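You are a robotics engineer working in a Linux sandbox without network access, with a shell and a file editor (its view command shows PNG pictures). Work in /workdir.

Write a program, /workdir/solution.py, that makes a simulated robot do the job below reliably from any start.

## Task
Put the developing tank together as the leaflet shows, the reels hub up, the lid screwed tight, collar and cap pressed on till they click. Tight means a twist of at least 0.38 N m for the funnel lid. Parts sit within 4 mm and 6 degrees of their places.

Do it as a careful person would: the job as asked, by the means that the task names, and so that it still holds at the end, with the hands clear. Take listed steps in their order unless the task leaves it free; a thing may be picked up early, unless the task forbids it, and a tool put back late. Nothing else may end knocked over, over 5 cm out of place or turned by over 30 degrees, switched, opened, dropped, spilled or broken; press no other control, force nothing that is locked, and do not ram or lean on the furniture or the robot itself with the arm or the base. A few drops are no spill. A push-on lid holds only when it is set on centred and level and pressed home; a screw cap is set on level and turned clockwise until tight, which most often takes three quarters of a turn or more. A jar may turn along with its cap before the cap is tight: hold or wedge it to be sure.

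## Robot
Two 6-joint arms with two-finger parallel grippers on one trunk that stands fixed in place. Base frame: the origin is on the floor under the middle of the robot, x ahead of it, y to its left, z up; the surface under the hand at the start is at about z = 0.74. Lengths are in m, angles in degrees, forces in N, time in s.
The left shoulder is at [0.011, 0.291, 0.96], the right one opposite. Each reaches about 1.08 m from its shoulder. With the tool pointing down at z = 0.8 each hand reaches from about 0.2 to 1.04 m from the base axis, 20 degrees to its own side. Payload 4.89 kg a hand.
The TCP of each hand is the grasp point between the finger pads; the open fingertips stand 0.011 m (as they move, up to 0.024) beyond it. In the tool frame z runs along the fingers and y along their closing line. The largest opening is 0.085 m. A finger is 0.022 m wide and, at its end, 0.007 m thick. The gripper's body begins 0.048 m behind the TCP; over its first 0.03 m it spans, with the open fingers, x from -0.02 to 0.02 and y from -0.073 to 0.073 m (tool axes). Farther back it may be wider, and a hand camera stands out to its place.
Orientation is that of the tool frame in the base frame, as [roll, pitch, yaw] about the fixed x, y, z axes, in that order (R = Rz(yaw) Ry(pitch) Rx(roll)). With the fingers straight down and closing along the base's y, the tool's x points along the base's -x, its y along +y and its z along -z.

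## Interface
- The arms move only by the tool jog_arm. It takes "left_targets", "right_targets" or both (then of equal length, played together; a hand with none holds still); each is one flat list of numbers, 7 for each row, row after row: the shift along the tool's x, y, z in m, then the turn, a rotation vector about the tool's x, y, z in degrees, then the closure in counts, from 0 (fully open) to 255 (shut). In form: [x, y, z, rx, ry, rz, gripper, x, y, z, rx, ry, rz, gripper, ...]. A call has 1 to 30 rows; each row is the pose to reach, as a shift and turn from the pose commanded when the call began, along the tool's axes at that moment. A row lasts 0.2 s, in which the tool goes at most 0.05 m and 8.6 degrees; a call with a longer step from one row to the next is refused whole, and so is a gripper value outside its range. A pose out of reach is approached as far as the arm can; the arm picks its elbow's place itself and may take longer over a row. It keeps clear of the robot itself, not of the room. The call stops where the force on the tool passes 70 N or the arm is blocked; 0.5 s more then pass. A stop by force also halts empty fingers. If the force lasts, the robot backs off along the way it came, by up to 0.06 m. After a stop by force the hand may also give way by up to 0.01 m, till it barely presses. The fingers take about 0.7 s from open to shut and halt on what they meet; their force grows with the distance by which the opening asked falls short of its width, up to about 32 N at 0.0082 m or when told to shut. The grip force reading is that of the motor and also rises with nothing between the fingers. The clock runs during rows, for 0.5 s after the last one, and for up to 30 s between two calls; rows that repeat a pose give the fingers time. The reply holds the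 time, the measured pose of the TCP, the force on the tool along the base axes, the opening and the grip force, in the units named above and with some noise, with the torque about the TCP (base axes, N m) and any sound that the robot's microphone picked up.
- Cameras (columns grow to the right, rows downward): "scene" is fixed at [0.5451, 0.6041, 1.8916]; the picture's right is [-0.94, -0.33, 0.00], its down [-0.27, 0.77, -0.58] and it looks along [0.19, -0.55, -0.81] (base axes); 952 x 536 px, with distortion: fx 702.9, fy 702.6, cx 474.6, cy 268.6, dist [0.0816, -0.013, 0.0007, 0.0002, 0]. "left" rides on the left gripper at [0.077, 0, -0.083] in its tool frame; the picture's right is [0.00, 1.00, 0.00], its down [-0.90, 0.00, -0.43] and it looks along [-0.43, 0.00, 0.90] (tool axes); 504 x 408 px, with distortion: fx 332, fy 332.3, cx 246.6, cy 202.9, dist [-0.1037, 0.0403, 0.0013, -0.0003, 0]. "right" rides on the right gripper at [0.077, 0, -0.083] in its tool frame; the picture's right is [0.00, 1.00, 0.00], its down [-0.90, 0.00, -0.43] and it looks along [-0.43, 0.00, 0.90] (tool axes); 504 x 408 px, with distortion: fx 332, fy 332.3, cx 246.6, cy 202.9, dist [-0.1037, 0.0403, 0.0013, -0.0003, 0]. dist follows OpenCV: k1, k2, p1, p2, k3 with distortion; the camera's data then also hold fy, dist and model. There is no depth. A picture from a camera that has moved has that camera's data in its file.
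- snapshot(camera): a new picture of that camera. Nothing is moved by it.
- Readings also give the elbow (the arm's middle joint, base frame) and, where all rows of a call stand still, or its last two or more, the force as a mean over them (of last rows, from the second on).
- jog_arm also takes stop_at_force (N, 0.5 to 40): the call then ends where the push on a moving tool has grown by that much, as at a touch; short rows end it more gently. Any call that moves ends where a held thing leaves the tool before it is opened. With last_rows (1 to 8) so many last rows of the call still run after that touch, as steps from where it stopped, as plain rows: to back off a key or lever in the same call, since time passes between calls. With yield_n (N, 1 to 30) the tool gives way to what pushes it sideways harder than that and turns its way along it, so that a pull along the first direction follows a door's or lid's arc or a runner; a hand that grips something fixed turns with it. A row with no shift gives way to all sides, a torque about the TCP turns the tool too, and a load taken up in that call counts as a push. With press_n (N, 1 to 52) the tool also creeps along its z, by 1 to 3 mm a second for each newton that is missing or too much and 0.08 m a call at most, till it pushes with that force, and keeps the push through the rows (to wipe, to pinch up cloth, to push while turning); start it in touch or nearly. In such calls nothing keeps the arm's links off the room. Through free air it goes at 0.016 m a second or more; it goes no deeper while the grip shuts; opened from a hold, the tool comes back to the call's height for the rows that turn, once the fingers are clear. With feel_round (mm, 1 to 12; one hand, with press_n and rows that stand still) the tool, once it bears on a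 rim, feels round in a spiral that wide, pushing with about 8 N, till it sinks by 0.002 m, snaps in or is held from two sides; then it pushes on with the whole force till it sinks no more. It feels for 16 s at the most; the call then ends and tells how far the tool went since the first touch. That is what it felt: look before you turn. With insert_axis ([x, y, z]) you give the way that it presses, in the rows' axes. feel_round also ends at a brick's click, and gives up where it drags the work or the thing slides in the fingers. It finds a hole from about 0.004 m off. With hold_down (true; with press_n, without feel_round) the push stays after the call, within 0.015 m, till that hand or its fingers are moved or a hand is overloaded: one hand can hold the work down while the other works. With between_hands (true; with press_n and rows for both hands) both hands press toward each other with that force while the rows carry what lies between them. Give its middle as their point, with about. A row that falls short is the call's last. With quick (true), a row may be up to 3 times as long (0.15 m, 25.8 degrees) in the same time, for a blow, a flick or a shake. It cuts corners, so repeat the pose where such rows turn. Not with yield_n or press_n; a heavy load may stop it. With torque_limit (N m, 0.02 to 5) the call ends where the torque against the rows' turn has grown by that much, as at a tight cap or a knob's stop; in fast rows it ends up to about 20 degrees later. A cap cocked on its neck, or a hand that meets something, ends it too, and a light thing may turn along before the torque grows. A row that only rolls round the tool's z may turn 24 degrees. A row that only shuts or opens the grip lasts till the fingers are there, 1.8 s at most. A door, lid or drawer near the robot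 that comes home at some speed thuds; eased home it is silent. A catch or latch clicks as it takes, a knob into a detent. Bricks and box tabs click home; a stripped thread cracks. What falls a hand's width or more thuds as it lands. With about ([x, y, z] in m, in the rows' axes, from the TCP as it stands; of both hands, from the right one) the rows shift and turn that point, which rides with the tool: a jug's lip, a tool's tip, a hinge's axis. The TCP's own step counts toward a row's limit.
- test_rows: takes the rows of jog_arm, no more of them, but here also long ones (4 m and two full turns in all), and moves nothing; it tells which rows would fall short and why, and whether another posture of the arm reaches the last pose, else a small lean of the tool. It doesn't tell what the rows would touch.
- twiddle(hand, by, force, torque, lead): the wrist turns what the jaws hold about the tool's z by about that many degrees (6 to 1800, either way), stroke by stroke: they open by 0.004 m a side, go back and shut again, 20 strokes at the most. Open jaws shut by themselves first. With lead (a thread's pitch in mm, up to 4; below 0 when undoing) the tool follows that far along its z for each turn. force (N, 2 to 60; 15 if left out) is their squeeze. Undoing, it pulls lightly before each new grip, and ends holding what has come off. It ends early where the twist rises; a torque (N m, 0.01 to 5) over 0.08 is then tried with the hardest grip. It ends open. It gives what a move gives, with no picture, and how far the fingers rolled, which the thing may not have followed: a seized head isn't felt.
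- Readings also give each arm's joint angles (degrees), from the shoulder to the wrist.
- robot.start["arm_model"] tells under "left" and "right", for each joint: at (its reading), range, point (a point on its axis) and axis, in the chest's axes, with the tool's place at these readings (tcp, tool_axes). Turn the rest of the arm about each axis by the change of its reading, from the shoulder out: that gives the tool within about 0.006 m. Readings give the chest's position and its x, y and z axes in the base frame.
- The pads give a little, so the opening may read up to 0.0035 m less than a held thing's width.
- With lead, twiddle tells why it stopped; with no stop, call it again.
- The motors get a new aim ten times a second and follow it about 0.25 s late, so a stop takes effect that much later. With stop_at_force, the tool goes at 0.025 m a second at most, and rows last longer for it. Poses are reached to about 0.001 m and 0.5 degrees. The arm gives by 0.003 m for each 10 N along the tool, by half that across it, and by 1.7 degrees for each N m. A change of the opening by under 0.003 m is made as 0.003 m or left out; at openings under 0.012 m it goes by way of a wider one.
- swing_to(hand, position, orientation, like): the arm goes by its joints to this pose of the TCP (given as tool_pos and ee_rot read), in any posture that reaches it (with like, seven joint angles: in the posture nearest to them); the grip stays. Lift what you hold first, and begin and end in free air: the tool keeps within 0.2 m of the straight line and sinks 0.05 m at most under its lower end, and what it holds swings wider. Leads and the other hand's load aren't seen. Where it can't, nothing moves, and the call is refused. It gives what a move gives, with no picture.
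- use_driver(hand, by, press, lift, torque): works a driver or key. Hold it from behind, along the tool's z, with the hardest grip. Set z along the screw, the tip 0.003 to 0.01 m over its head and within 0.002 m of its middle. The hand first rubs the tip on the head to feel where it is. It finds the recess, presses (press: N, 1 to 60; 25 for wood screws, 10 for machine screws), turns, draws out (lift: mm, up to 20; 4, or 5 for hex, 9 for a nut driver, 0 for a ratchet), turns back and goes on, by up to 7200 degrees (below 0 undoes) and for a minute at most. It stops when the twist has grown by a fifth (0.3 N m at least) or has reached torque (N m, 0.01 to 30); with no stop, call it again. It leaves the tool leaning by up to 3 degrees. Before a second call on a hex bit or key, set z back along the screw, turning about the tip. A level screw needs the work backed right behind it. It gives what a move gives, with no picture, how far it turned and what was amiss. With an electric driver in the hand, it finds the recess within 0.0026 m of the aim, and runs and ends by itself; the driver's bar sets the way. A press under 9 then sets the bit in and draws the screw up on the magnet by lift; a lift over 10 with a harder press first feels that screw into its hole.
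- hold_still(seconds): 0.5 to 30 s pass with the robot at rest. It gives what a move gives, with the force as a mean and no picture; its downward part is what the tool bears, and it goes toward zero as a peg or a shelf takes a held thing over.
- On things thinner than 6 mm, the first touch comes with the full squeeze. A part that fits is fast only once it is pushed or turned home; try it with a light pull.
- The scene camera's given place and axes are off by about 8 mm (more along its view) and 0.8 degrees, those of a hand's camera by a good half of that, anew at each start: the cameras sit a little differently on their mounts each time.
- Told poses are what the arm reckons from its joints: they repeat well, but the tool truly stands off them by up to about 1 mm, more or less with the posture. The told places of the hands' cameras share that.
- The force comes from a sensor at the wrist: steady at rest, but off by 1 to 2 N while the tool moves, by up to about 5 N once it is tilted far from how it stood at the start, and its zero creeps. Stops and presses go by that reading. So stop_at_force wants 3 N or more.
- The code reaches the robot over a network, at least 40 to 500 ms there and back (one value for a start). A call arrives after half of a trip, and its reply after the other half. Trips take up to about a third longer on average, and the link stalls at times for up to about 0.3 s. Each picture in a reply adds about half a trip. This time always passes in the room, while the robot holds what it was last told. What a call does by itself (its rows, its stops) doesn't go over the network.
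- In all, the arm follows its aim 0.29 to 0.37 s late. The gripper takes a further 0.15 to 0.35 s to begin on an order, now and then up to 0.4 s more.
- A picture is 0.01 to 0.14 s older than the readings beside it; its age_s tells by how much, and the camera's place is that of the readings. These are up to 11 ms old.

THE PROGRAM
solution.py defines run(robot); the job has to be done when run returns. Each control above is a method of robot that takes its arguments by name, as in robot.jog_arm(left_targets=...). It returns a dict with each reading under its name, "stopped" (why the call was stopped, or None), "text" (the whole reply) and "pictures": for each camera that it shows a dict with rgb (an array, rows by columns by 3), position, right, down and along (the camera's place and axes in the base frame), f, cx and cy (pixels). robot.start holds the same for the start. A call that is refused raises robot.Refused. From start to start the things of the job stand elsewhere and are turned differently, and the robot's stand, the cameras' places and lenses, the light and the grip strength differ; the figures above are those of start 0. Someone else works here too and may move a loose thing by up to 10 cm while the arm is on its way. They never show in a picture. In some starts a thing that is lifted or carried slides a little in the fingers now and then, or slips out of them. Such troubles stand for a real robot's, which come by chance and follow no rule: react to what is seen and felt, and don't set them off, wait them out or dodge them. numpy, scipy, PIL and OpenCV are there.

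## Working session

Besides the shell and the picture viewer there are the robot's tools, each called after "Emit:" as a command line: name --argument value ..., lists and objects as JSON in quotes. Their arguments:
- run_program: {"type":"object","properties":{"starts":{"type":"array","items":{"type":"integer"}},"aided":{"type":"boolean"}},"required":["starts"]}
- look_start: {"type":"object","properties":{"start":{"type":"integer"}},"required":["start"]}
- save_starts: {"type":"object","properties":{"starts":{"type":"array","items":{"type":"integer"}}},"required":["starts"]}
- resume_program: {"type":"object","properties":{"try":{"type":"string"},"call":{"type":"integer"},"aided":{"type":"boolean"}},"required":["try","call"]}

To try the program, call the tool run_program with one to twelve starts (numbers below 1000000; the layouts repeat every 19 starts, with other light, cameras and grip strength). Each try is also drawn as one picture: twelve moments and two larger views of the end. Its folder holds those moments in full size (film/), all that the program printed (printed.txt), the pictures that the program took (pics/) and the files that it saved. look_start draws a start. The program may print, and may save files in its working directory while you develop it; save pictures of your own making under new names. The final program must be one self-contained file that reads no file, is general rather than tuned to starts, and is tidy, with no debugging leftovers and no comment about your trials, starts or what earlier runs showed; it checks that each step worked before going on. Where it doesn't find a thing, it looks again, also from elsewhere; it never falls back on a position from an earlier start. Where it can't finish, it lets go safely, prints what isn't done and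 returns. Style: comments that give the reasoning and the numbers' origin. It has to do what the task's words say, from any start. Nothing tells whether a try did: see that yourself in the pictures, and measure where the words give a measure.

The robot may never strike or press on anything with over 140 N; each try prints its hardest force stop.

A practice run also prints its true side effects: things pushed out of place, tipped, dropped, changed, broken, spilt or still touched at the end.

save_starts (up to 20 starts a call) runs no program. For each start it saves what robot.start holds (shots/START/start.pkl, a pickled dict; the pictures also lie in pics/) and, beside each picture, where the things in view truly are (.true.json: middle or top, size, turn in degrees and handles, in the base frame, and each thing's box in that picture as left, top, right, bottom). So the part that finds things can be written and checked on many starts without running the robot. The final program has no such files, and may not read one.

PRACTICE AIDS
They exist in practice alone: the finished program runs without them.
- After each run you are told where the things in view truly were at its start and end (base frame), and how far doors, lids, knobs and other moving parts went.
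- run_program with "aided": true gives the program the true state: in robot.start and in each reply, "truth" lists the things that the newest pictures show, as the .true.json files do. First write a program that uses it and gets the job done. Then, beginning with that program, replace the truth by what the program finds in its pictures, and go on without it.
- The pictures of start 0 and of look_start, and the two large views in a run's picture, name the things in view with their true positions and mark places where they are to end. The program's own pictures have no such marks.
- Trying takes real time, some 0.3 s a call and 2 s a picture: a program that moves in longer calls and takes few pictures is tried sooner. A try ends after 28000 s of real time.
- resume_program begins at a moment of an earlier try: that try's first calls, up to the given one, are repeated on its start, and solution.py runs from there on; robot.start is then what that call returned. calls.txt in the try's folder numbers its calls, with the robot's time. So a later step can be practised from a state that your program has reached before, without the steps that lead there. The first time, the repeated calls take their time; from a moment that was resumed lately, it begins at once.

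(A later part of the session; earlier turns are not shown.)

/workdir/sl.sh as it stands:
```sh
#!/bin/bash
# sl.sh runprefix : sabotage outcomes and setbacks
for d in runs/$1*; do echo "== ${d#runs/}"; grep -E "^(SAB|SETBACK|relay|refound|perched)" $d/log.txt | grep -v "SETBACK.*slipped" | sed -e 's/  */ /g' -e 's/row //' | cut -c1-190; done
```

Emit:
run_program --starts '[1,4,5,7,8,9]' --aided true

```text
start 1: the program ran to its end; ended at 536 s after 203 calls; force stops 0; side effects: none; picture: runs/022_start1/film.png
truly, at the start (base frame, m): developing tank middle [0.838, -0.061, 0.813], turned -96.0 degrees; centre column middle [0.955, -0.181, 0.807], turned -33.0 degrees; film reel middle [0.84, 0.274, 0.767], turned 119.0 degrees; film reel middle [0.772, 0.123, 0.767], turned 178.0 degrees; stirring rod middle [0.806, -0.199, 0.773], turned 69.0 degrees; reel collar middle [0.899, 0.066, 0.746], turned -171.0 degrees; funnel lid middle [0.875, -0.359, 0.762], turned -4.0 degrees; tank cap middle [0.663, -0.101, 0.748], turned 129.0 degrees
truly, at the end (base frame, m): developing tank middle [0.693, -0.227, 0.813], turned -95.0 degrees; centre column middle [0.72, -0.49, 0.77], turned -30.0 degrees; film reel middle [0.84, 0.274, 0.767], turned 119.0 degrees; film reel middle [0.772, 0.123, 0.767], turned 178.0 degrees; stirring rod middle [0.806, -0.199, 0.773], turned 69.0 degrees; reel collar middle [0.899, 0.066, 0.746], turned -171.0 degrees; funnel lid middle [0.753, -0.517, 0.762], turned -4.0 degrees; rod holder middle [0.77, -0.39, 0.755], turned -90.0 degrees
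Trying again: the column slipped out of the fingers
Trying again: the column wasn't seen where it had been
Stopped, because the column can't be found. Not fitted: column, reel, reel, collar, lid, rod, cap

start 4: the program ran to its end; ended at 202 s after 87 calls; force stops 0; side effects: none; picture: runs/022_start4/film.png
truly, at the start (base frame, m): developing tank middle [0.81, -0.008, 0.813], turned -13.0 degrees; centre column middle [0.741, 0.339, 0.807], turned -42.0 degrees; film reel middle [0.797, 0.214, 0.767], turned 92.0 degrees; film reel middle [0.974, 0.151, 0.767], turned 20.0 degrees; stirring rod middle [0.708, -0.171, 0.773], turned 61.0 degrees; reel collar middle [0.943, -0.029, 0.746], turned 120.0 degrees; funnel lid middle [0.895, -0.222, 0.762], turned 17.0 degrees; tank cap middle [0.91, -0.434, 0.748], turned 95.0 degrees; rod holder middle [0.82, -0.34, 0.755], turned -90.0 degrees
truly, at the end (base frame, m): developing tank middle [0.901, 0.244, 0.791], turned -14.0 degrees; centre column middle [0.741, 0.339, 0.807], turned -42.0 degrees; film reel middle [0.77, 0.24, 0.767], turned 103.0 degrees; film reel middle [0.98, 0.15, 0.767], turned 19.0 degrees; stirring rod middle [0.708, -0.171, 0.773], turned 61.0 degrees; reel collar middle [0.943, -0.029, 0.746], turned 120.0 degrees; funnel lid middle [0.895, -0.222, 0.762], turned 17.0 degrees; tank cap middle [0.91, -0.434, 0.748], turned 95.0 degrees
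Trying again: the tank slipped out of the fingers
Stopped, because the tank can't be found. Not fitted: column, reel, reel, collar, lid, rod, cap

start 5: the program ran to its end; ended at 586 s after 254 calls; force stops 0; side effects: dt lid was dropped, not set down; dt reel1 was dropped, not set down; picture: runs/022_start5/film.png
truly, at the start (base frame, m): developing tank middle [0.765, 0.022, 0.813], turned -169.0 degrees; centre column middle [0.971, -0.128, 0.807], turned -175.0 degrees; film reel middle [0.906, 0.343, 0.767], turned 57.0 degrees; film reel middle [0.687, 0.276, 0.767], turned 11.0 degrees; stirring rod middle [0.945, -0.401, 0.773], turned 32.0 degrees; reel collar middle [0.984, 0.02, 0.746], turned 136.0 degrees; funnel lid middle [0.803, -0.163, 0.762], turned -60.0 degrees; tank cap middle [0.675, -0.186, 0.748], turned 165.0 degrees; rod holder middle [0.77, -0.39, 0.755], turned -90.0 degrees
truly, at the end (base frame, m): developing tank middle [0.763, 0.014, 0.813], turned -172.0 degrees; centre column middle [0.763, 0.014, 0.811], turned -120.0 degrees; film reel middle [0.763, 0.014, 0.829], turned 80.0 degrees; film reel middle [0.763, 0.013, 0.775], turned 26.0 degrees; stirring rod middle [0.945, -0.401, 0.773], turned 32.0 degrees; reel collar middle [0.763, 0.014, 0.863], turned 129.0 degrees; funnel lid middle [0.763, 0.014, 0.895], turned 162.0 degrees; tank cap middle [0.675, -0.186, 0.748], turned 165.0 degrees; rod holder middle [0.77, -0.39, 0.755], turned -90.0 degrees
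Trying again: the column slipped out of the fingers
Trying again: the reel slipped out of the fingers
Trying again: the reel slipped out of the fingers
Trying again: the collar slipped out of the fingers
Trying again: the tank wasn't seen where it had been
Trying again: the lid slipped out of the fingers
Stopped, because the lid didn't come tight. Not fitted: lid, rod, cap

start 7: the program ran to its end; ended at 373 s after 167 calls; force stops 0; side effects: none; picture: runs/022_start7/film.png
truly, at the start (base frame, m): developing tank middle [0.679, -0.053, 0.813], turned -73.0 degrees; centre column middle [0.889, -0.056, 0.807], turned -77.0 degrees; film reel middle [0.86, 0.196, 0.767], turned 106.0 degrees; film reel middle [0.729, 0.305, 0.767], turned -19.0 degrees; stirring rod middle [0.784, -0.217, 0.773], turned -66.0 degrees; reel collar middle [0.911, 0.351, 0.746], turned -97.0 degrees; funnel lid middle [0.92, -0.258, 0.762], turned -66.0 degrees; tank cap middle [0.859, 0.063, 0.748], turned 16.0 degrees; rod holder middle [0.776, -0.257, 0.755], turned -93.0 degrees
truly, at the end (base frame, m): developing tank middle [0.679, -0.053, 0.813], turned -73.0 degrees; film reel middle [0.688, -0.015, 0.913], turned 122.0 degrees; film reel middle [0.729, 0.305, 0.767], turned -19.0 degrees; stirring rod middle [0.784, -0.217, 0.773], turned -66.0 degrees; reel collar middle [0.911, 0.351, 0.746], turned -97.0 degrees; funnel lid middle [0.92, -0.258, 0.762], turned -66.0 degrees; tank cap middle [0.859, 0.063, 0.748], turned 16.0 degrees
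Trying again: the column slipped out of the fingers
Trying again: the reel slipped out of the fingers
Stopped, because the reel can't be found. Not fitted: reel, reel, collar, lid, rod, cap

start 8: the program ran to its end; ended at 353 s after 165 calls; force stops 0; side effects: none; picture: runs/022_start8/film.png
truly, at the start (base frame, m): developing tank middle [0.709, -0.057, 0.813], turned -87.0 degrees; centre column middle [0.912, 0.2, 0.807], turned 88.0 degrees; film reel middle [0.859, 0.402, 0.767], turned -164.0 degrees; film reel middle [0.871, 0.075, 0.767], turned 89.0 degrees; stirring rod middle [0.824, -0.223, 0.773], turned -169.0 degrees; reel collar middle [0.803, 0.297, 0.746], turned -38.0 degrees; funnel lid middle [0.912, -0.124, 0.762], turned 15.0 degrees; tank cap middle [0.665, 0.133, 0.748], turned -72.0 degrees; rod holder middle [0.77, -0.29, 0.755], turned -90.0 degrees
truly, at the end (base frame, m): developing tank middle [0.709, -0.056, 0.813], turned -87.0 degrees; centre column middle [0.708, -0.057, 0.811], turned 148.0 degrees; film reel middle [0.709, -0.056, 0.829], turned 164.0 degrees; stirring rod middle [0.824, -0.223, 0.773], turned -169.0 degrees; reel collar middle [0.734, 0.097, 0.758], turned -7.0 degrees; funnel lid middle [0.912, -0.124, 0.762], turned 15.0 degrees; tank cap middle [0.665, 0.133, 0.748], turned -72.0 degrees
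Trying again: the column slipped out of the fingers
Trying again: the reel slipped out of the fingers
Trying again: the reel slipped out of the fingers
Trying again: the collar slipped out of the fingers
Stopped, because the collar can't be found. Not fitted: collar, lid, rod, cap

start 9: the program ran to its end; ended at 125 s after 53 calls; force stops 1, the hardest at 81 N; side effects: dt column is still touched; picture: runs/022_start9/film.png
truly, at the start (base frame, m): developing tank middle [0.878, 0.212, 0.813], turned 13.0 degrees; centre column middle [0.666, 0.13, 0.807], turned 142.0 degrees; film reel middle [0.896, 0.488, 0.767], turned -24.0 degrees; film reel middle [0.726, 0.48, 0.767], turned -144.0 degrees; stirring rod middle [0.805, 0.062, 0.773], turned 82.0 degrees; reel collar middle [0.908, 0.378, 0.746], turned 97.0 degrees; funnel lid middle [0.885, -0.078, 0.762], turned 91.0 degrees; tank cap middle [0.719, 0.016, 0.748], turned 168.0 degrees; rod holder middle [0.77, -0.19, 0.755], turned -90.0 degrees
truly, at the end (base frame, m): developing tank middle [0.896, 0.222, 0.813], turned 13.0 degrees; centre column middle [0.704, 0.154, 0.796], turned -88.0 degrees; film reel middle [0.896, 0.488, 0.767], turned -24.0 degrees; film reel middle [0.726, 0.48, 0.767], turned -144.0 degrees; stirring rod middle [0.825, 0.046, 0.749], turned 52.0 degrees; funnel lid middle [0.885, -0.078, 0.762], turned 91.0 degrees; tank cap middle [0.719, 0.016, 0.748], turned 168.0 degrees; rod holder middle [0.77, -0.19, 0.755], turned -90.0 degrees
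Trying again: the column slipped out of the fingers
Trying again: something is in the way on the table
Stopped, because there is no room to put the column down. Not fitted: column, reel, reel, collar, lid, rod, cap
While drawing back: there is no room to put the column down
While drawing back: there is no room to put the column down
While drawing back: there is no room to put the column down
```

```bash
cd /workdir && ./sl.sh 022 | grep -v -E "^(refound|SETBACK)"
```

```text
== 022_start1
relay tank right 0 0 0 [ 0.69 -0.23 0.74] [0. 0. 1.]
relay column right 0 10 10 [ 0.91 -0.23 0.74] [0. 0. 1.]
SAB column 3 of 6 hand [0.9042, -0.2284, 0.8996] tank [ 0.69 -0.23 0.74] -> [([0.843, -0.332, 0.77], [0.738, 0.802], 90)]
relay lid right -30 0 0 [ 0.93 -0.49 0.74] [0. 0. 1.]
relay column right 62.41305927075645 0 0 [ 0.86 -0.15 0.77] [ 0. 0.99 -0.12]
relay lid right -45 0 0 [ 0.75 -0.52 0.74] [0. 0. 1.]
relay column right -121.37483598416983 -45 52 [ 0.92 -0.41 0.74] [0. 0. 1.]
== 022_start4
relay tank left 0 0 0 [0.9 0.32 0.74] [0. 0. 1.]
SAB tank 4 of 7 hand [0.8592, 0.1882, 0.9654] tank None -> [([0.901, 0.244, 0.791], [0.711, 0.872], 90)]
== 022_start5
relay column right 0 20 20 [ 0.91 -0.23 0.74] [0. 0. 1.]
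SAB column 0 of 3 hand [0.9446, -0.1553, 0.9554] tank [0.76 0.02 0.74] -> [([0.912, -0.217, 0.76], [0.713, 0.808], 97)]
relay column right -123.38942542336225 -45 52 [ 0.91 -0.23 0.74] [0. 0. 1.]
SAB reel 6 of 9 hand [0.7643, 0.022, 0.9435] tank [0.76 0.02 0.74] -> [([0.906, 0.343, 0.767], [0.74, 0.794], 0), ([0.765, 0.021, 0.775], [0.748, 0.802], 0)]
SAB reel 7 of 10 hand [0.7651, 0.022, 0.9425] tank [0.76 0.02 0.74] -> [([0.765, 0.022, 0.829], [0.802, 0.856], 0), ([0.765, 0.021, 0.775], [0.748, 0.802], 0)]
relay collar right 45 30 30 [0.82 0.16 0.74] [0. 0. 1.]
SAB collar 2 of 5 hand [0.8182, 0.1597, 0.7665] tank [0.76 0.02 0.74] -> [([0.826, 0.155, 0.747], [0.74, 0.753], 0)]
SAB lid 8 of 9 hand [0.7215, -0.0824, 0.9682] tank [0.77 0.02 0.74] -> [([0.703, -0.088, 0.762], [0.74, 0.784], 0)]
== 022_start7
relay column right 0 10 10 [ 0.87 -0.12 0.74] [0. 0. 1.]
SAB column 4 of 7 hand [0.8487, -0.1236, 1.061] tank [ 0.68 -0.05 0.74] -> [([0.97, -0.125, 0.76], [0.715, 0.806], 97)]
relay column right 179.54194334736448 -20 -20 [ 0.86 -0.16 0.77] [-0. 0.99 -0.12]
relay column left 90.00000000000001 -45 52 [ 0.85 -0.16 0.74] [0. 0. 1.]
SAB reel 1 of 4 hand [0.6791, -0.0526, 0.9656] tank [ 0.68 -0.05 0.74] -> [([0.688, -0.015, 0.913], [0.886, 0.94], 0), ([0.729, 0.305, 0.767], [0.74, 0.794], 0)]
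== 022_start8
SAB column 3 of 4 hand [0.7095, -0.0577, 1.0281] tank [ 0.71 -0.06 0.74] -> [([0.708, -0.056, 0.811], [0.744, 0.878], 0)]
SAB reel 4 of 7 hand [0.7081, -0.0562, 0.9486] tank [ 0.71 -0.05 0.74] -> [([0.859, 0.402, 0.767], [0.74, 0.794], 0), ([0.707, -0.056, 0.775], [0.748, 0.802], 0)]
SAB reel 2 of 5 hand [0.8587, 0.4029, 0.9942] tank [ 0.71 -0.06 0.74] -> [([0.881, 0.403, 0.767], [0.74, 0.794], 0), ([0.707, -0.056, 0.775], [0.748, 0.802], 0)]
SAB collar 0 of 3 hand [0.7106, -0.0566, 0.939] tank [ 0.71 -0.06 0.74] -> [([0.734, 0.097, 0.758], [0.732, 0.784], 90)]
== 022_start9
SAB column 8 of 11 hand [0.7894, 0.1299, 1.0606] tank [0.88 0.21 0.74] -> [([0.865, 0.058, 0.76], [0.718, 0.802], 97)]
relay column left 138.82889978715414 -10 -10 [0.77 0.16 0.77] [-0.99 -0. -0.12]
```

```bash
cd /workdir; ls; wc -l dev/*.py; ls runs | tail -8
```

```text
build.py
dev
dev_bak1
dev_bak2
ed.py
geo.py
lg.sh
mont.py
pics
runs
shots
sl.sh
solution.py
start0
t1.py
t10.py
t11.py
t12.py
t13.py
t14.py
t15.py
t16.py
t2.py
t3.py
t4.py
t5.py
t6.py
t7.py
t8.py
t9.py
v
vi.py
vis.py
   37 dev/dbg.py
   16 dev/e10.py
   28 dev/e11.py
   14 dev/e12.py
   18 dev/e13.py
   23 dev/e2.py
   32 dev/e3.py
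   35 dev/e4.py
   25 dev/e5.py
    8 dev/e6.py
   19 dev/e7.py
   14 dev/e8.py
   35 dev/e9.py
   56 dev/lib0.py
  183 dev/p1_arm.py
  291 dev/p2_see.py
  137 dev/p2b_find.py
  186 dev/p3_plan.py
  372 dev/p4_bench.py
  290 dev/p5_job.py
   41 dev/sab.py
 1860 total
021_start1
021_start3
022_start1
022_start4
022_start5
022_start7
022_start8
022_start9
```

```bash
cd /workdir; cat dev/p1_arm.py; cat dev/p2_see.py
```

```text
import cv2
import numpy as np
from scipy.optimize import least_squares
from scipy.spatial.transform import Rotation

TABLE = 0.74
UP = np.array([0.0, 0.0, 1.0])
FULL_OPEN = 0.0853


class Setback(Exception):
    """Something went wrong that another attempt may mend."""


class GiveUp(Exception):
    """The job can't be finished."""


def unit(v):
    return v / np.maximum(np.linalg.norm(v, axis=-1, keepdims=True), 1e-12)


def turn(rotvec):
    return Rotation.from_rotvec(rotvec).as_matrix()


def tool_axes(yaw, pitch):
    """Tool frame with a level closing line.  At yaw 0, pitch 0 the fingers point down and the
    camera looks ahead; a positive pitch swings the fingers towards where the camera looks."""
    cy, sy = np.cos(np.radians(yaw)), np.sin(np.radians(yaw))
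    cp, sp = np.cos(np.radians(pitch)), np.sin(np.radians(pitch))
    return np.array([[-cy * cp, -sy, cy * sp], [-sy * cp, cy, sy * sp], [-sp, 0.0, -cp]])


def upright_pitch(axis):
    """The tool's pitch at which an axis, given in the tool's frame, points straight up."""
    return np.degrees(np.arctan2(-axis[0], -axis[2]))


def pose(p, yaw, pitch=0.0):
    return np.array([p[0], p[1], p[2], yaw, pitch], float)


def between(a, b, step=0.04, degrees=7.5):
    """Poses from just after a to b, at most step metres and so many degrees apart."""
    d = b - a
    count = int(np.ceil(max(np.linalg.norm(d[:3]) / step, np.hypot(d[3], d[4]) / degrees) - 1e-6))
    return [a + d * i / count for i in range(1, count + 1)]


def counts(opening):
    return int(np.clip(round(255 * (1 - opening / FULL_OPEN)), 0, 255))


def tip_length(opening):
    """How far the fingertips stand beyond the TCP: they swing on 57 mm links, from 11 mm when
    open to 24 mm when shut."""
    return 0.0113 + 0.057 * (np.cos(np.arcsin(opening / 0.114 - 0.087)) - 0.75)


class Arm:
    """One arm: its readings, its reach and its moves."""

    def __init__(self, robot, side):
        self.robot, self.side = robot, side
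        self.sign = 1.0 if side == "left" else -1.0
        model = robot.start["arm_model"][side]
        point = np.array(model["point"]) + robot.start["chest position"]
        across = np.array(model["axis"][1])
        self.base = point[0]
        flat = point - np.outer((point - self.base) @ across, across)
        self.upper, self.fore = np.linalg.norm(flat[3] - flat[1]), np.linalg.norm(flat[4] - flat[3])
        self.offset = abs((point[5] - self.base) @ across)
        tcp = np.array(model["tcp"]) + robot.start["chest position"]
        self.hand = (tcp - point[5]) @ model["tool_axes"][2]
        self.wrist = np.linalg.norm(np.cross(tcp - point[5], model["tool_axes"][2]))
        self.closure = 0
        self.heard = ""
        self.take(robot.start)
        self.aim, self.plan = (self.p, self.R), self.pose
        # The camera is rigid on the hand; mount is the correction that calibration finds for it.
        camera = robot.start["pictures"][side]
        axes = np.column_stack([camera[k] for k in ("right", "down", "along")])
        self.camera_at = self.R.T @ (camera["position"] - self.p)
        self.camera_axes = Rotation.from_matrix(self.R.T @ axes).as_matrix()
        self.mount = np.zeros(6)
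        self.load = None        # the part in the fingers, in the tool's axes
        self.hold = None        # the grip that it is held by
        self.bias = None        # what a fit of the load in a picture is off by
        self.rest = None        # upward force and twist with nothing touched

    def take(self, reply):
        """Keep this arm's readings of a reply."""
        side = self.side
        self.p = np.array(reply[side + "_tool_pos"])
        self.R = Rotation.from_euler("xyz", reply[side + "_ee_rot"], degrees=True).as_matrix()
        self.force = np.array(reply[side + "_ft_force"])
        self.torque = np.array(reply[side + "_torque"])
        self.opening = reply[side + "_opening"]
        self.stopped = reply["stopped"]
        self.heard += str(reply.get("heard", ""))
        # The yaw is kept unwrapped, on the same side of the wrist's end stops as the last joint.
        yaw = np.degrees(np.arctan2(-self.R[0, 1], self.R[1, 1]))
        joints = reply[side + "_joint angles"]
        about = self.sign * (joints[6] - joints[0])
        yaw += 360 * np.round((about - yaw) / 360)
        self.pose = pose(self.p, yaw, np.degrees(np.arctan2(-self.R[2, 0], -self.R[2, 2])))

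    def links(self, q):
        """Where the arm's joints lie at a pose: (elbow, forearm's end, wrist 1, wrist 2), the
        share of the arm's full stretch that it takes, and the last joint's angle."""
        R = tool_axes(q[3], q[4])
        wrist2 = q[:3] - self.hand * R[:, 2]
        d = wrist2 - self.base
        plane = np.arctan2(d[1], d[0]) + self.sign * np.arcsin(self.offset / np.hypot(d[0], d[1]))
        out = np.array([np.cos(plane), np.sin(plane), 0.0])
        across = np.array([-out[1], out[0], 0.0])
        fifth = unit(np.cross(R[:, 2], across))
        wrist1 = wrist2 - self.wrist * fifth
        end = wrist1 + self.sign * self.offset * across
        span = np.linalg.norm(end - self.base)
        along = (end - self.base) / span
        a = (span ** 2 + self.upper ** 2 - self.fore ** 2) / (2 * span)
        elbow = self.base + a * along + np.sqrt(max(self.upper ** 2 - a * a, 0)) * np.cross(along, across)
        roll = np.degrees(np.arctan2(-fifth @ R[:, 1], -fifth @ R[:, 0]))
        roll += 360 * np.round((q[3] - np.degrees(plane) - roll) / 360)
        return np.array([elbow, end, wrist1, wrist2]), span / (self.upper + self.fore), roll

    def reaches(self, q):
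        """At 99.2 % of the full stretch the elbow is still bent by 14 degrees; the last joint
        ends at 175 degrees."""
        _, stretch, roll = self.links(q)
        return stretch <= 0.992 and abs(roll) <= 170

    def jog(self, rows, **options):
        """Run rows of (place, axes); False if the move was stopped.  The robot counts rows from
        the pose last commanded, which it doesn't tell.  So that pose is tracked: after a plain
        move it is the last row, drawn a little towards the reading, and else the reading."""
        p, R = self.aim
        flat = [float(v) for row_p, row_R in rows
                for v in (*R.T @ (row_p - p), *Rotation.from_matrix(R.T @ row_R).as_rotvec(degrees=True), self.closure)]
        self.take(self.robot.jog_arm(**{self.side + "_targets": flat}, **options))
        p, R = rows[-1]
        shift, twist = self.p - p, Rotation.from_matrix(R.T @ self.R).as_rotvec()
        plain = not self.stopped and "press_n" not in options
        share = 0.3 if plain and np.linalg.norm(shift) < 0.0015 and np.linalg.norm(twist) < 0.015 else 1.0
        self.aim = p + share * shift, R @ turn(share * twist)
        self.plan = self.plan if plain else self.pose
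        log(self, options)
        if self.dropped():
            raise Setback("the " + self.load.kind + " slipped out of the fingers")
        return not self.stopped

    def dropped(self):
        return self.load is not None and self.opening < self.hold.width / 2

    def follow(self, path, step=0.04, **options):
        """Go through these poses; False if the move was stopped."""
        corners, self.plan = [self.pose, *path], path[-1]
        rows = [(q[:3], tool_axes(q[3], q[4])) for a, b in zip(corners, path) for q in between(a, b, step) or [b]]
        return all(self.jog(rows[i:i + 30], **options) for i in range(0, len(rows), 30))

    def grip(self, opening):
        """Set the fingers' opening; 0 shuts them with the full force."""
        self.closure = counts(opening)
        self.jog([self.aim])

    def rise(self, by):
        self.follow([self.plan + [0, 0, by, 0, 0]])

    def back_off(self, by):
        self.follow([self.plan - np.r_[by * self.R[:, 2], 0, 0]])

    def held(self):
        """The load as it lies in the base frame."""
        return self.load.moved(self.p, self.R)

    def own(self, part):
        """A part as it lies in the tool's frame."""
        return part.moved(-self.R.T @ self.p, self.R.T)

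    def picture(self):
        return self.robot.snapshot(camera=self.side)["pictures"][self.side]


# ------------------------------------------------------------------------------ the parts

class Shape:
    """A part as a stack of tubes (outer radius, inner radius, foot, top) on one axis.
    colour names the picture channel in which it stands out from the table; rings are further
    round edges (radius, height, channel, +1 if the channel is higher inside, -1 if outside,
    0 for a thin line).  discs (radius, height) are level faces that are filled with the colour.
    lying is for a part that can topple: the height of its foot's middle then, and its axis's slope."""

    def __init__(self, tubes, colour, discs, rings=(), outline=None, fins=(), lying=None):
        self.tubes = np.array(tubes, float)
        self.colour, self.rings = colour, rings
        self.outline = self.tubes if outline is None else np.array(outline, float)
        self.radius, self.height = self.tubes[:, 0].max(), self.tubes[:, 3].max()
        self.discs, self.lying = discs, lying
        self.bulk = [(outer, top + 0.002) for outer, _, _, top in tubes] + list(fins)
        self.girth = max(radius for radius, _ in self.bulk)


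# The sizes are those of the edges as the cameras see them, so below any chamfer.  The tank's
# glossy wall mirrors the table near its foot, where its outline is therefore left out.
SHAPES = {
    "tank": Shape([(0.0519, 0.049, 0, 0.1433), (0.0519, 0, 0, 0.004)], "dark", [(0.052, 0.143), (0.052, 0.03)],
                  outline=[(0.0519, 0, 0.06, 0.1433)], fins=[(0.077, 0.125)]),
    "column": Shape([(0.0278, 0, 0.001, 0.004), (0.0123, 0, 0, 0.131)], "dark", [(0.028, 0.003), (0.012, 0.1)],
                    [(0.0085, 0.134, "deep", 1)], lying=(0.0278, -0.117)),
    "reel": Shape([(0.046, 0.013, 0, 0.003), (0.042, 0.013, 0, 0.04), (0.046, 0.013, 0.038, 0.0414),
                   (0.017, 0.013, 0, 0.053)], "slits", [(0.044, 0.0415)],
                  [(0.013, 0.053, "deep", 1)] + [(r, 0.0415, "deep", 0) for r in (0.023, 0.029, 0.035, 0.041)],
                  outline=[]),
    "collar": Shape([(0.0187, 0.0133, 0, 0.0124)], "yellow", [(0.019, 0.008)]),
    "lid": Shape([(0.0563, 0, 0, 0.0145), (0.024, 0.0203, 0, 0.0437)], "red", [(0.056, 0.01)],
                 [(0.0203, 0.044, "dark", 1)]),
    "rod": Shape([(0.0054, 0, 0.001, 0.045), (0.0096, 0, 0.045, 0.0645)], "grey", [(0.0096, 0.063)],
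                 lying=(0.0054, 0.09)),
    "cap": Shape([(0.028, 0, 0, 0.0127)], "dark", [(0.028, 0.008)]),
}


class Part:
    """Where a part is believed to be: the middle of its foot, and its axis."""

    def __init__(self, kind, p, axis=UP):
        self.kind, self.shape = kind, SHAPES[kind]
        self.p, self.axis = np.array(p, float), np.array(axis, float)

    def moved(self, p, R):
        """A copy, turned by R and then shifted by p."""
        return Part(self.kind, p + R @ self.p, R @ self.axis)

    def upright(self):
        return self.axis[2] > 0.9

    def lowest(self):
        outer, _, foot, top = self.shape.tubes.T
        return self.p[2] + (np.minimum(foot * self.axis[2], top * self.axis[2]) - outer * np.linalg.norm(self.axis[:2])).min()

    def columns(self):
        """Upright cylinders (x, y, radius, top) that enclose the part."""
        if self.upright():
            return [(*self.p[:2], radius, self.p[2] + top) for radius, top in self.shape.bulk]
        return [(x, y, radius, z + radius) for radius, top in self.shape.bulk
                for x, y, z in self.p + np.outer(np.arange(0, top, 0.008), self.axis)]

    def frame(self):
        x = unit(np.cross([0.0, 1.0, 0.0] if abs(self.axis[1]) < 0.9 else UP, self.axis))
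        return np.column_stack([x, np.cross(self.axis, x), self.axis])

    def blocks(self, points, eye, first=1e-4, shrink=0.0003):
        """Which sight lines from the points to the eye pass through this part.  With first
        below 0 the lines go on behind the points."""
        F = self.frame()
        a, d = (points - self.p) @ F, (eye - points) @ F
        dz = np.where(np.abs(d[:, 2]) < 1e-9, 1e-9, d[:, 2])
        nearest = -(a[:, :2] * d[:, :2]).sum(1) / np.maximum((d[:, :2] ** 2).sum(1), 1e-12)
        hit = np.zeros(len(points), bool)
        for outer, inner, foot, top in self.shape.tubes:
            t = np.sort([(foot + shrink - a[:, 2]) / dz, (top - shrink - a[:, 2]) / dz], axis=0)
            t0, t1 = np.maximum(t[0], first), np.minimum(t[1], 1.0)
            r0, r1, least = (np.linalg.norm(a[:, :2] + d[:, :2] * s[:, None], axis=1)
                             for s in (t0, t1, np.clip(nearest, t0, t1)))
            hit |= (t0 < t1) & (least < outer - shrink) & (np.maximum(r0, r1) > inner + shrink * (inner > 0))
        return hit


# ---------------------------------------------------------------------------- the pictures

def finger_boxes(opening):
    """Boxes (half width in x, from y, to y, from z, to z) round one finger's pad, its carrier and
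    its links, in the tool's axes."""
    y, tip = opening / 2, tip_length(opening)
    return [(0.011, y, y + 0.0075, tip - 0.038, tip),
            (0.007, y, y + 0.014, tip - 0.045, tip - 0.008),
            (0.014, y - 0.002, y + 0.02, tip - 0.075, tip - 0.040),
            (0.014, y + 0.004, y + 0.04, tip - 0.085, tip - 0.048)]


class View:
    """A hand camera's picture.  mount is that camera's correction (turn, shift in its own axes),
    shared by all its views and refined in place."""

    def __init__(self, picture, arm):
        self.mount, self.opening, self.tool_p, self.tool_R = arm.mount, arm.opening, arm.p, arm.R
        self.told_p, self.told_R = arm.p + arm.R @ arm.camera_at, arm.R @ arm.camera_axes
        self.focal = np.array([picture["f"], picture.get("fy", picture["f"])])
        self.middle = np.array([picture["cx"], picture["cy"]])
        self.dist = np.array(picture.get("dist", np.zeros(5)), float)
        rgb = cv2.GaussianBlur(picture["rgb"].astype(np.float32), (0, 0), 0.7)
        self.size = np.array(rgb.shape[1::-1])
        # The table is the brightest large thing in every view: it serves as the white card.
        grey = rgb.mean(2)
        rgb /= np.median(rgb[grey >= np.percentile(grey, 75)], axis=0)
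        self.rgb, grey = rgb, rgb.mean(2)
        red, green, blue = np.moveaxis(rgb, 2, 0)
        # Each channel is scaled so that a clear edge in it is a step of about 1 or more.
        self.channels = {"dark": -grey / 0.25, "deep": -np.log(grey + 0.05) / 0.26,
                         "red": (red - green) / 0.2, "yellow": (green - blue) / 0.2,
                         "grey": (blue - 2 * red) / 0.15}
        slits = cv2.morphologyEx(grey, cv2.MORPH_BLACKHAT, np.ones((5, 5), np.uint8))
        # How surely a pixel has each part's colour, from 0 to 1.
        light = grey + 0.05
        tints = {"dark": (0.5 - rgb.max(2)) / 0.2, "red": ((red - green) / light - 0.4) / 0.3,
                 "yellow": ((green - blue) / light - 0.35) / 0.2,
                 "grey": np.minimum.reduce([((blue - red) / light - 0.01) / 0.04, (0.85 - grey) / 0.1, (grey - 0.2) / 0.1]),
                 "slits": (cv2.GaussianBlur(slits, (0, 0), 2.0) - 0.008) / 0.02}
        self.tints = {name: np.clip(tint, 0, 1) for name, tint in tints.items()}
        # Bare table is light, plain and without colour; shadows dim it to about 0.6.
        colour = np.ptp(rgb, axis=2) / light
        self.bare = ((grey > 0.55) & (colour < 0.12) & (self.tints["slits"] < 0.5)).astype(np.float32)
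        self.taken = ((grey < 0.4) | (colour > 0.2)).astype(np.float32)
        self.free = self.unmasked()

    def camera(self, mount=None):
        mount = self.mount if mount is None else mount
        return self.told_p + self.told_R @ mount[3:], self.told_R @ turn(mount[:3])

    def project(self, points, mount=None):
        eye, R = self.camera(mount)
        c = (points - eye) @ R
        x, y = np.moveaxis(c[..., :2] / np.maximum(c[..., 2:], 1e-3), -1, 0)
        k1, k2, p1, p2, k3 = self.dist
        rr = np.minimum(x * x + y * y, 2.0)
        k = 1 + rr * (k1 + rr * (k2 + rr * k3))
        return self.middle + self.focal * np.stack([x * k + 2 * p1 * x * y + p2 * (rr + 2 * x * x),
                                                    y * k + 2 * p2 * x * y + p1 * (rr + 2 * y * y)], -1)

    def shows(self, part):
        uv = self.project(part.p + part.axis * part.shape.height / 2)
        return bool((uv > -20).all() and (uv < self.size + 20).all())

    def paint(self, mask, points, value):
        hull = cv2.convexHull(np.clip(self.project(points), -3000, 3000).astype(np.int32))
        cv2.fillConvexPoly(mask, hull, value)

    def unmasked(self):
        """1 where the hand's own fingers don't stand in the picture.  The margin allows for the
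        camera's mount: 20 pixels before it is calibrated, 5 after."""
        mask = np.ones(self.size[::-1], np.uint8)
        for half, y0, y1, z0, z1 in finger_boxes(self.opening):
            for side in (1, -1):
                box = np.array([(x, side * y, z) for x in (-half, half) for y in (y0, y1) for z in (z0, z1)])
                self.paint(mask, self.tool_p + box @ self.tool_R.T, 0)
        margin = 5 if self.mount.any() else 20
        return cv2.erode(mask, cv2.getStructuringElement(cv2.MORPH_ELLIPSE, (2 * margin + 1,) * 2)).astype(np.float32)

    def uncovered(self, parts):
        """Like free, but also without these parts."""
        mask, ring = self.free.copy(), np.linspace(0, 2 * np.pi, 24, endpoint=False)
        for part in parts:
            for radius, top in part.shape.bulk:
                local = [((radius + 0.004) * np.cos(a), (radius + 0.004) * np.sin(a), z) for a in ring for z in (0, top)]
                self.paint(mask, part.p + np.array(local) @ part.frame().T, 0)
        return mask


def sample(image, uv):
    """Values of an image at any array of pixel places; 0 outside it."""
    flat = uv.reshape(-1, uv.shape[-2], 2).astype(np.float32)
    return cv2.remap(image, flat, None, cv2.INTER_LINEAR).reshape(uv.shape[:-1])


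class Edges:
    """The points of a part's outline and rings that a view can show, with their pixels and the
    outward normals in the picture."""

    def __init__(self, part, view, others=(), count=72, rings=None, outline=True):
        eye, F, shape = view.camera()[0], part.frame(), part.shape
        angle = (np.arange(count) + 0.5) * 2 * np.pi / count
        out = np.column_stack([np.cos(angle), np.sin(angle), np.zeros(count)])
        along = np.cross(UP, out)
        rows = []       # points, tangents, outward, channel, sign, whether an outline
        for outer, inner, foot, top in shape.outline if outline else ():
            for z in (foot, top):
                rows.append((outer * out + z * UP, along, out, shape.colour, 1, True))
                if inner:
                    rows.append((inner * out + z * UP, along, out, shape.colour, -1, True))
            e = (eye - part.p) @ F
            if np.hypot(e[0], e[1]) > outer:
                lean = np.hypot(e[0], e[1]) / np.linalg.norm(e)
                n = int(np.clip(count * lean * (top - foot) / (2 * np.pi * shape.radius), 1, count / 2))
                for a in np.arctan2(e[1], e[0]) + np.array([1, -1]) * np.arccos(outer / np.hypot(e[0], e[1])):
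                    side = np.tile([np.cos(a), np.sin(a), 0.0], (n, 1))
                    heights = foot + (top - foot) * (np.arange(n) + 0.5) / n
                    rows.append((outer * side + np.outer(heights, UP), np.tile(UP, (n, 1)), side, shape.colour, 1, True))
        for radius, z, channel, sign in shape.rings if rings is None else rings:
            rows.append((radius * out + z * UP, along, out, channel, sign, False))
        local, tangent, outward = (np.concatenate([r[i] for r in rows]) for i in range(3))
        channel, sign, rim = (np.concatenate([[r[i]] * len(r[0]) for r in rows]) for i in range(3, 6))
        points = part.p + local @ F.T
        keep = ~part.blocks(points, eye)
        keep &= ~(rim & part.blocks(points, eye, first=-2.0))
        self.total = max(keep.sum(), 1)
        for other in others:
            keep &= ~other.blocks(points, eye)
            if other.shape.colour == "dark" and shape.colour in ("dark", "grey"):
                keep &= ~(rim & other.blocks(points, eye, first=-2.0))      # no contrast against it
        points = points[keep]
        self.local, self.channel, self.sign = local[keep], channel[keep], sign[keep]
        self.uv = view.project(points)
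        t = unit(view.project(points + 1e-4 * tangent[keep] @ F.T) - self.uv)
        normal = np.column_stack([t[:, 1], -t[:, 0]])
        away = view.project(points + 1e-4 * outward[keep] @ F.T) - self.uv
        self.normal = normal * np.where((normal * away).sum(1) < 0, -1, 1)[:, None]
        self.per_metre = view.focal[0] / np.linalg.norm(eye - part.p - part.axis * shape.height / 2)
        self.grain = max(1.0, 0.0006 * self.per_metre)      # a pixel, or the 0.6 mm to which the shapes are true

    def response(self, view, uv, width):
        """How clearly each edge shows at the pixels uv (..., points, 2), judged from the picture
        width pixels to either side, and whether the picture shows these places at all."""
        value = np.zeros(uv.shape[:-1], np.float32)
        for name in np.unique(self.channel):
            image = view.channels[name]
            edge, line = (self.channel == name) & (self.sign != 0), (self.channel == name) & (self.sign == 0)
            if edge.any():
                at, step = uv[..., edge, :], width * self.normal[edge]
                value[..., edge] = self.sign[edge] * (sample(image, at - step) - sample(image, at + step))
            if line.any():
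                # The reels' slits are 1.5 mm wide.
                at, step = uv[..., line, :], max(1.5, 0.0018 * self.per_metre) * self.normal[line]
                value[..., line] = 2 * sample(image, at) - sample(image, at - step) - sample(image, at + step)
        inside = ((uv >= width + 2) & (uv < view.size - width - 3)).all(-1)
        return value, inside & (sample(view.free, uv) > 0.99)

    def match(self, view, slide):
        """The shift, of up to so many pixels, at which the edges show best, and how well they
        show there on average, from 0 to 1."""
        pace = max(1.0, slide / 20)
        shifts = np.mgrid[-slide:slide + 0.1:pace, -slide:slide + 0.1:pace].reshape(2, -1).T
        value, valid = self.response(view, self.uv + shifts[:, None], max(1.5, pace, self.grain))
        scores = (np.tanh(value) * valid).sum(1)
        best = scores.argmax()
        return shifts[best], scores[best] / max(valid[best].sum(), 0.25 * self.total)


class Sighting:
    """A part's edges as found in one view.  The model is first slid over the picture by up to
    `slide` pixels; then each point takes the best edge within `window` grains along its normal."""

    def __init__(self, part, view, others=(), slide=0, window=3.0, **features):
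        self.part, self.view = part, view
        edges = Edges(part, view, others, **features)
        uv, self.grain = edges.uv, edges.grain
        self.shown = self.share = 0.0
        self.local, self.uv, self.normal = np.zeros((0, 3)), np.zeros((0, 2)), np.zeros((0, 2))
        if len(uv) < 8:
            return
        if slide:
            uv = uv + edges.match(view, slide)[0]
        steps = self.grain * np.arange(-window - 0.5, window + 0.6, 0.5)
        value, valid = edges.response(view, uv + steps[:, None, None] * edges.normal, self.grain)
        valid = valid.all(0)
        best, each = np.argmax(value[1:-1], axis=0) + 1, np.arange(len(uv))
        before, peak, after = value[best - 1, each], value[best, each], value[best + 1, each]
        found = valid & (peak > 0.3) & (peak >= before) & (peak >= after)
        offset = steps[best] + 0.25 * self.grain * (before - after) / np.minimum(before - 2 * peak + after, -1e-6)
        self.local, self.normal = edges.local[found], edges.normal[found]
        self.uv = (uv + offset[:, None] * edges.normal)[found]
        self.shown = valid.sum() / edges.total
        self.share = found.sum() / max(valid.sum(), 1)

    def misses(self, part=None, mount=None):
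        """Grains by which the found edges lie off the model."""
        part = part or self.part
        off = self.view.project(part.p + self.local @ part.frame().T, mount) - self.uv
        return (off * self.normal).sum(1) / self.grain

    def quality(self):
        """The share of the visible edges that were found within a grain of the model."""
        return self.share * np.mean(np.abs(self.misses()) < 1.0) if len(self.uv) else 0.0
```

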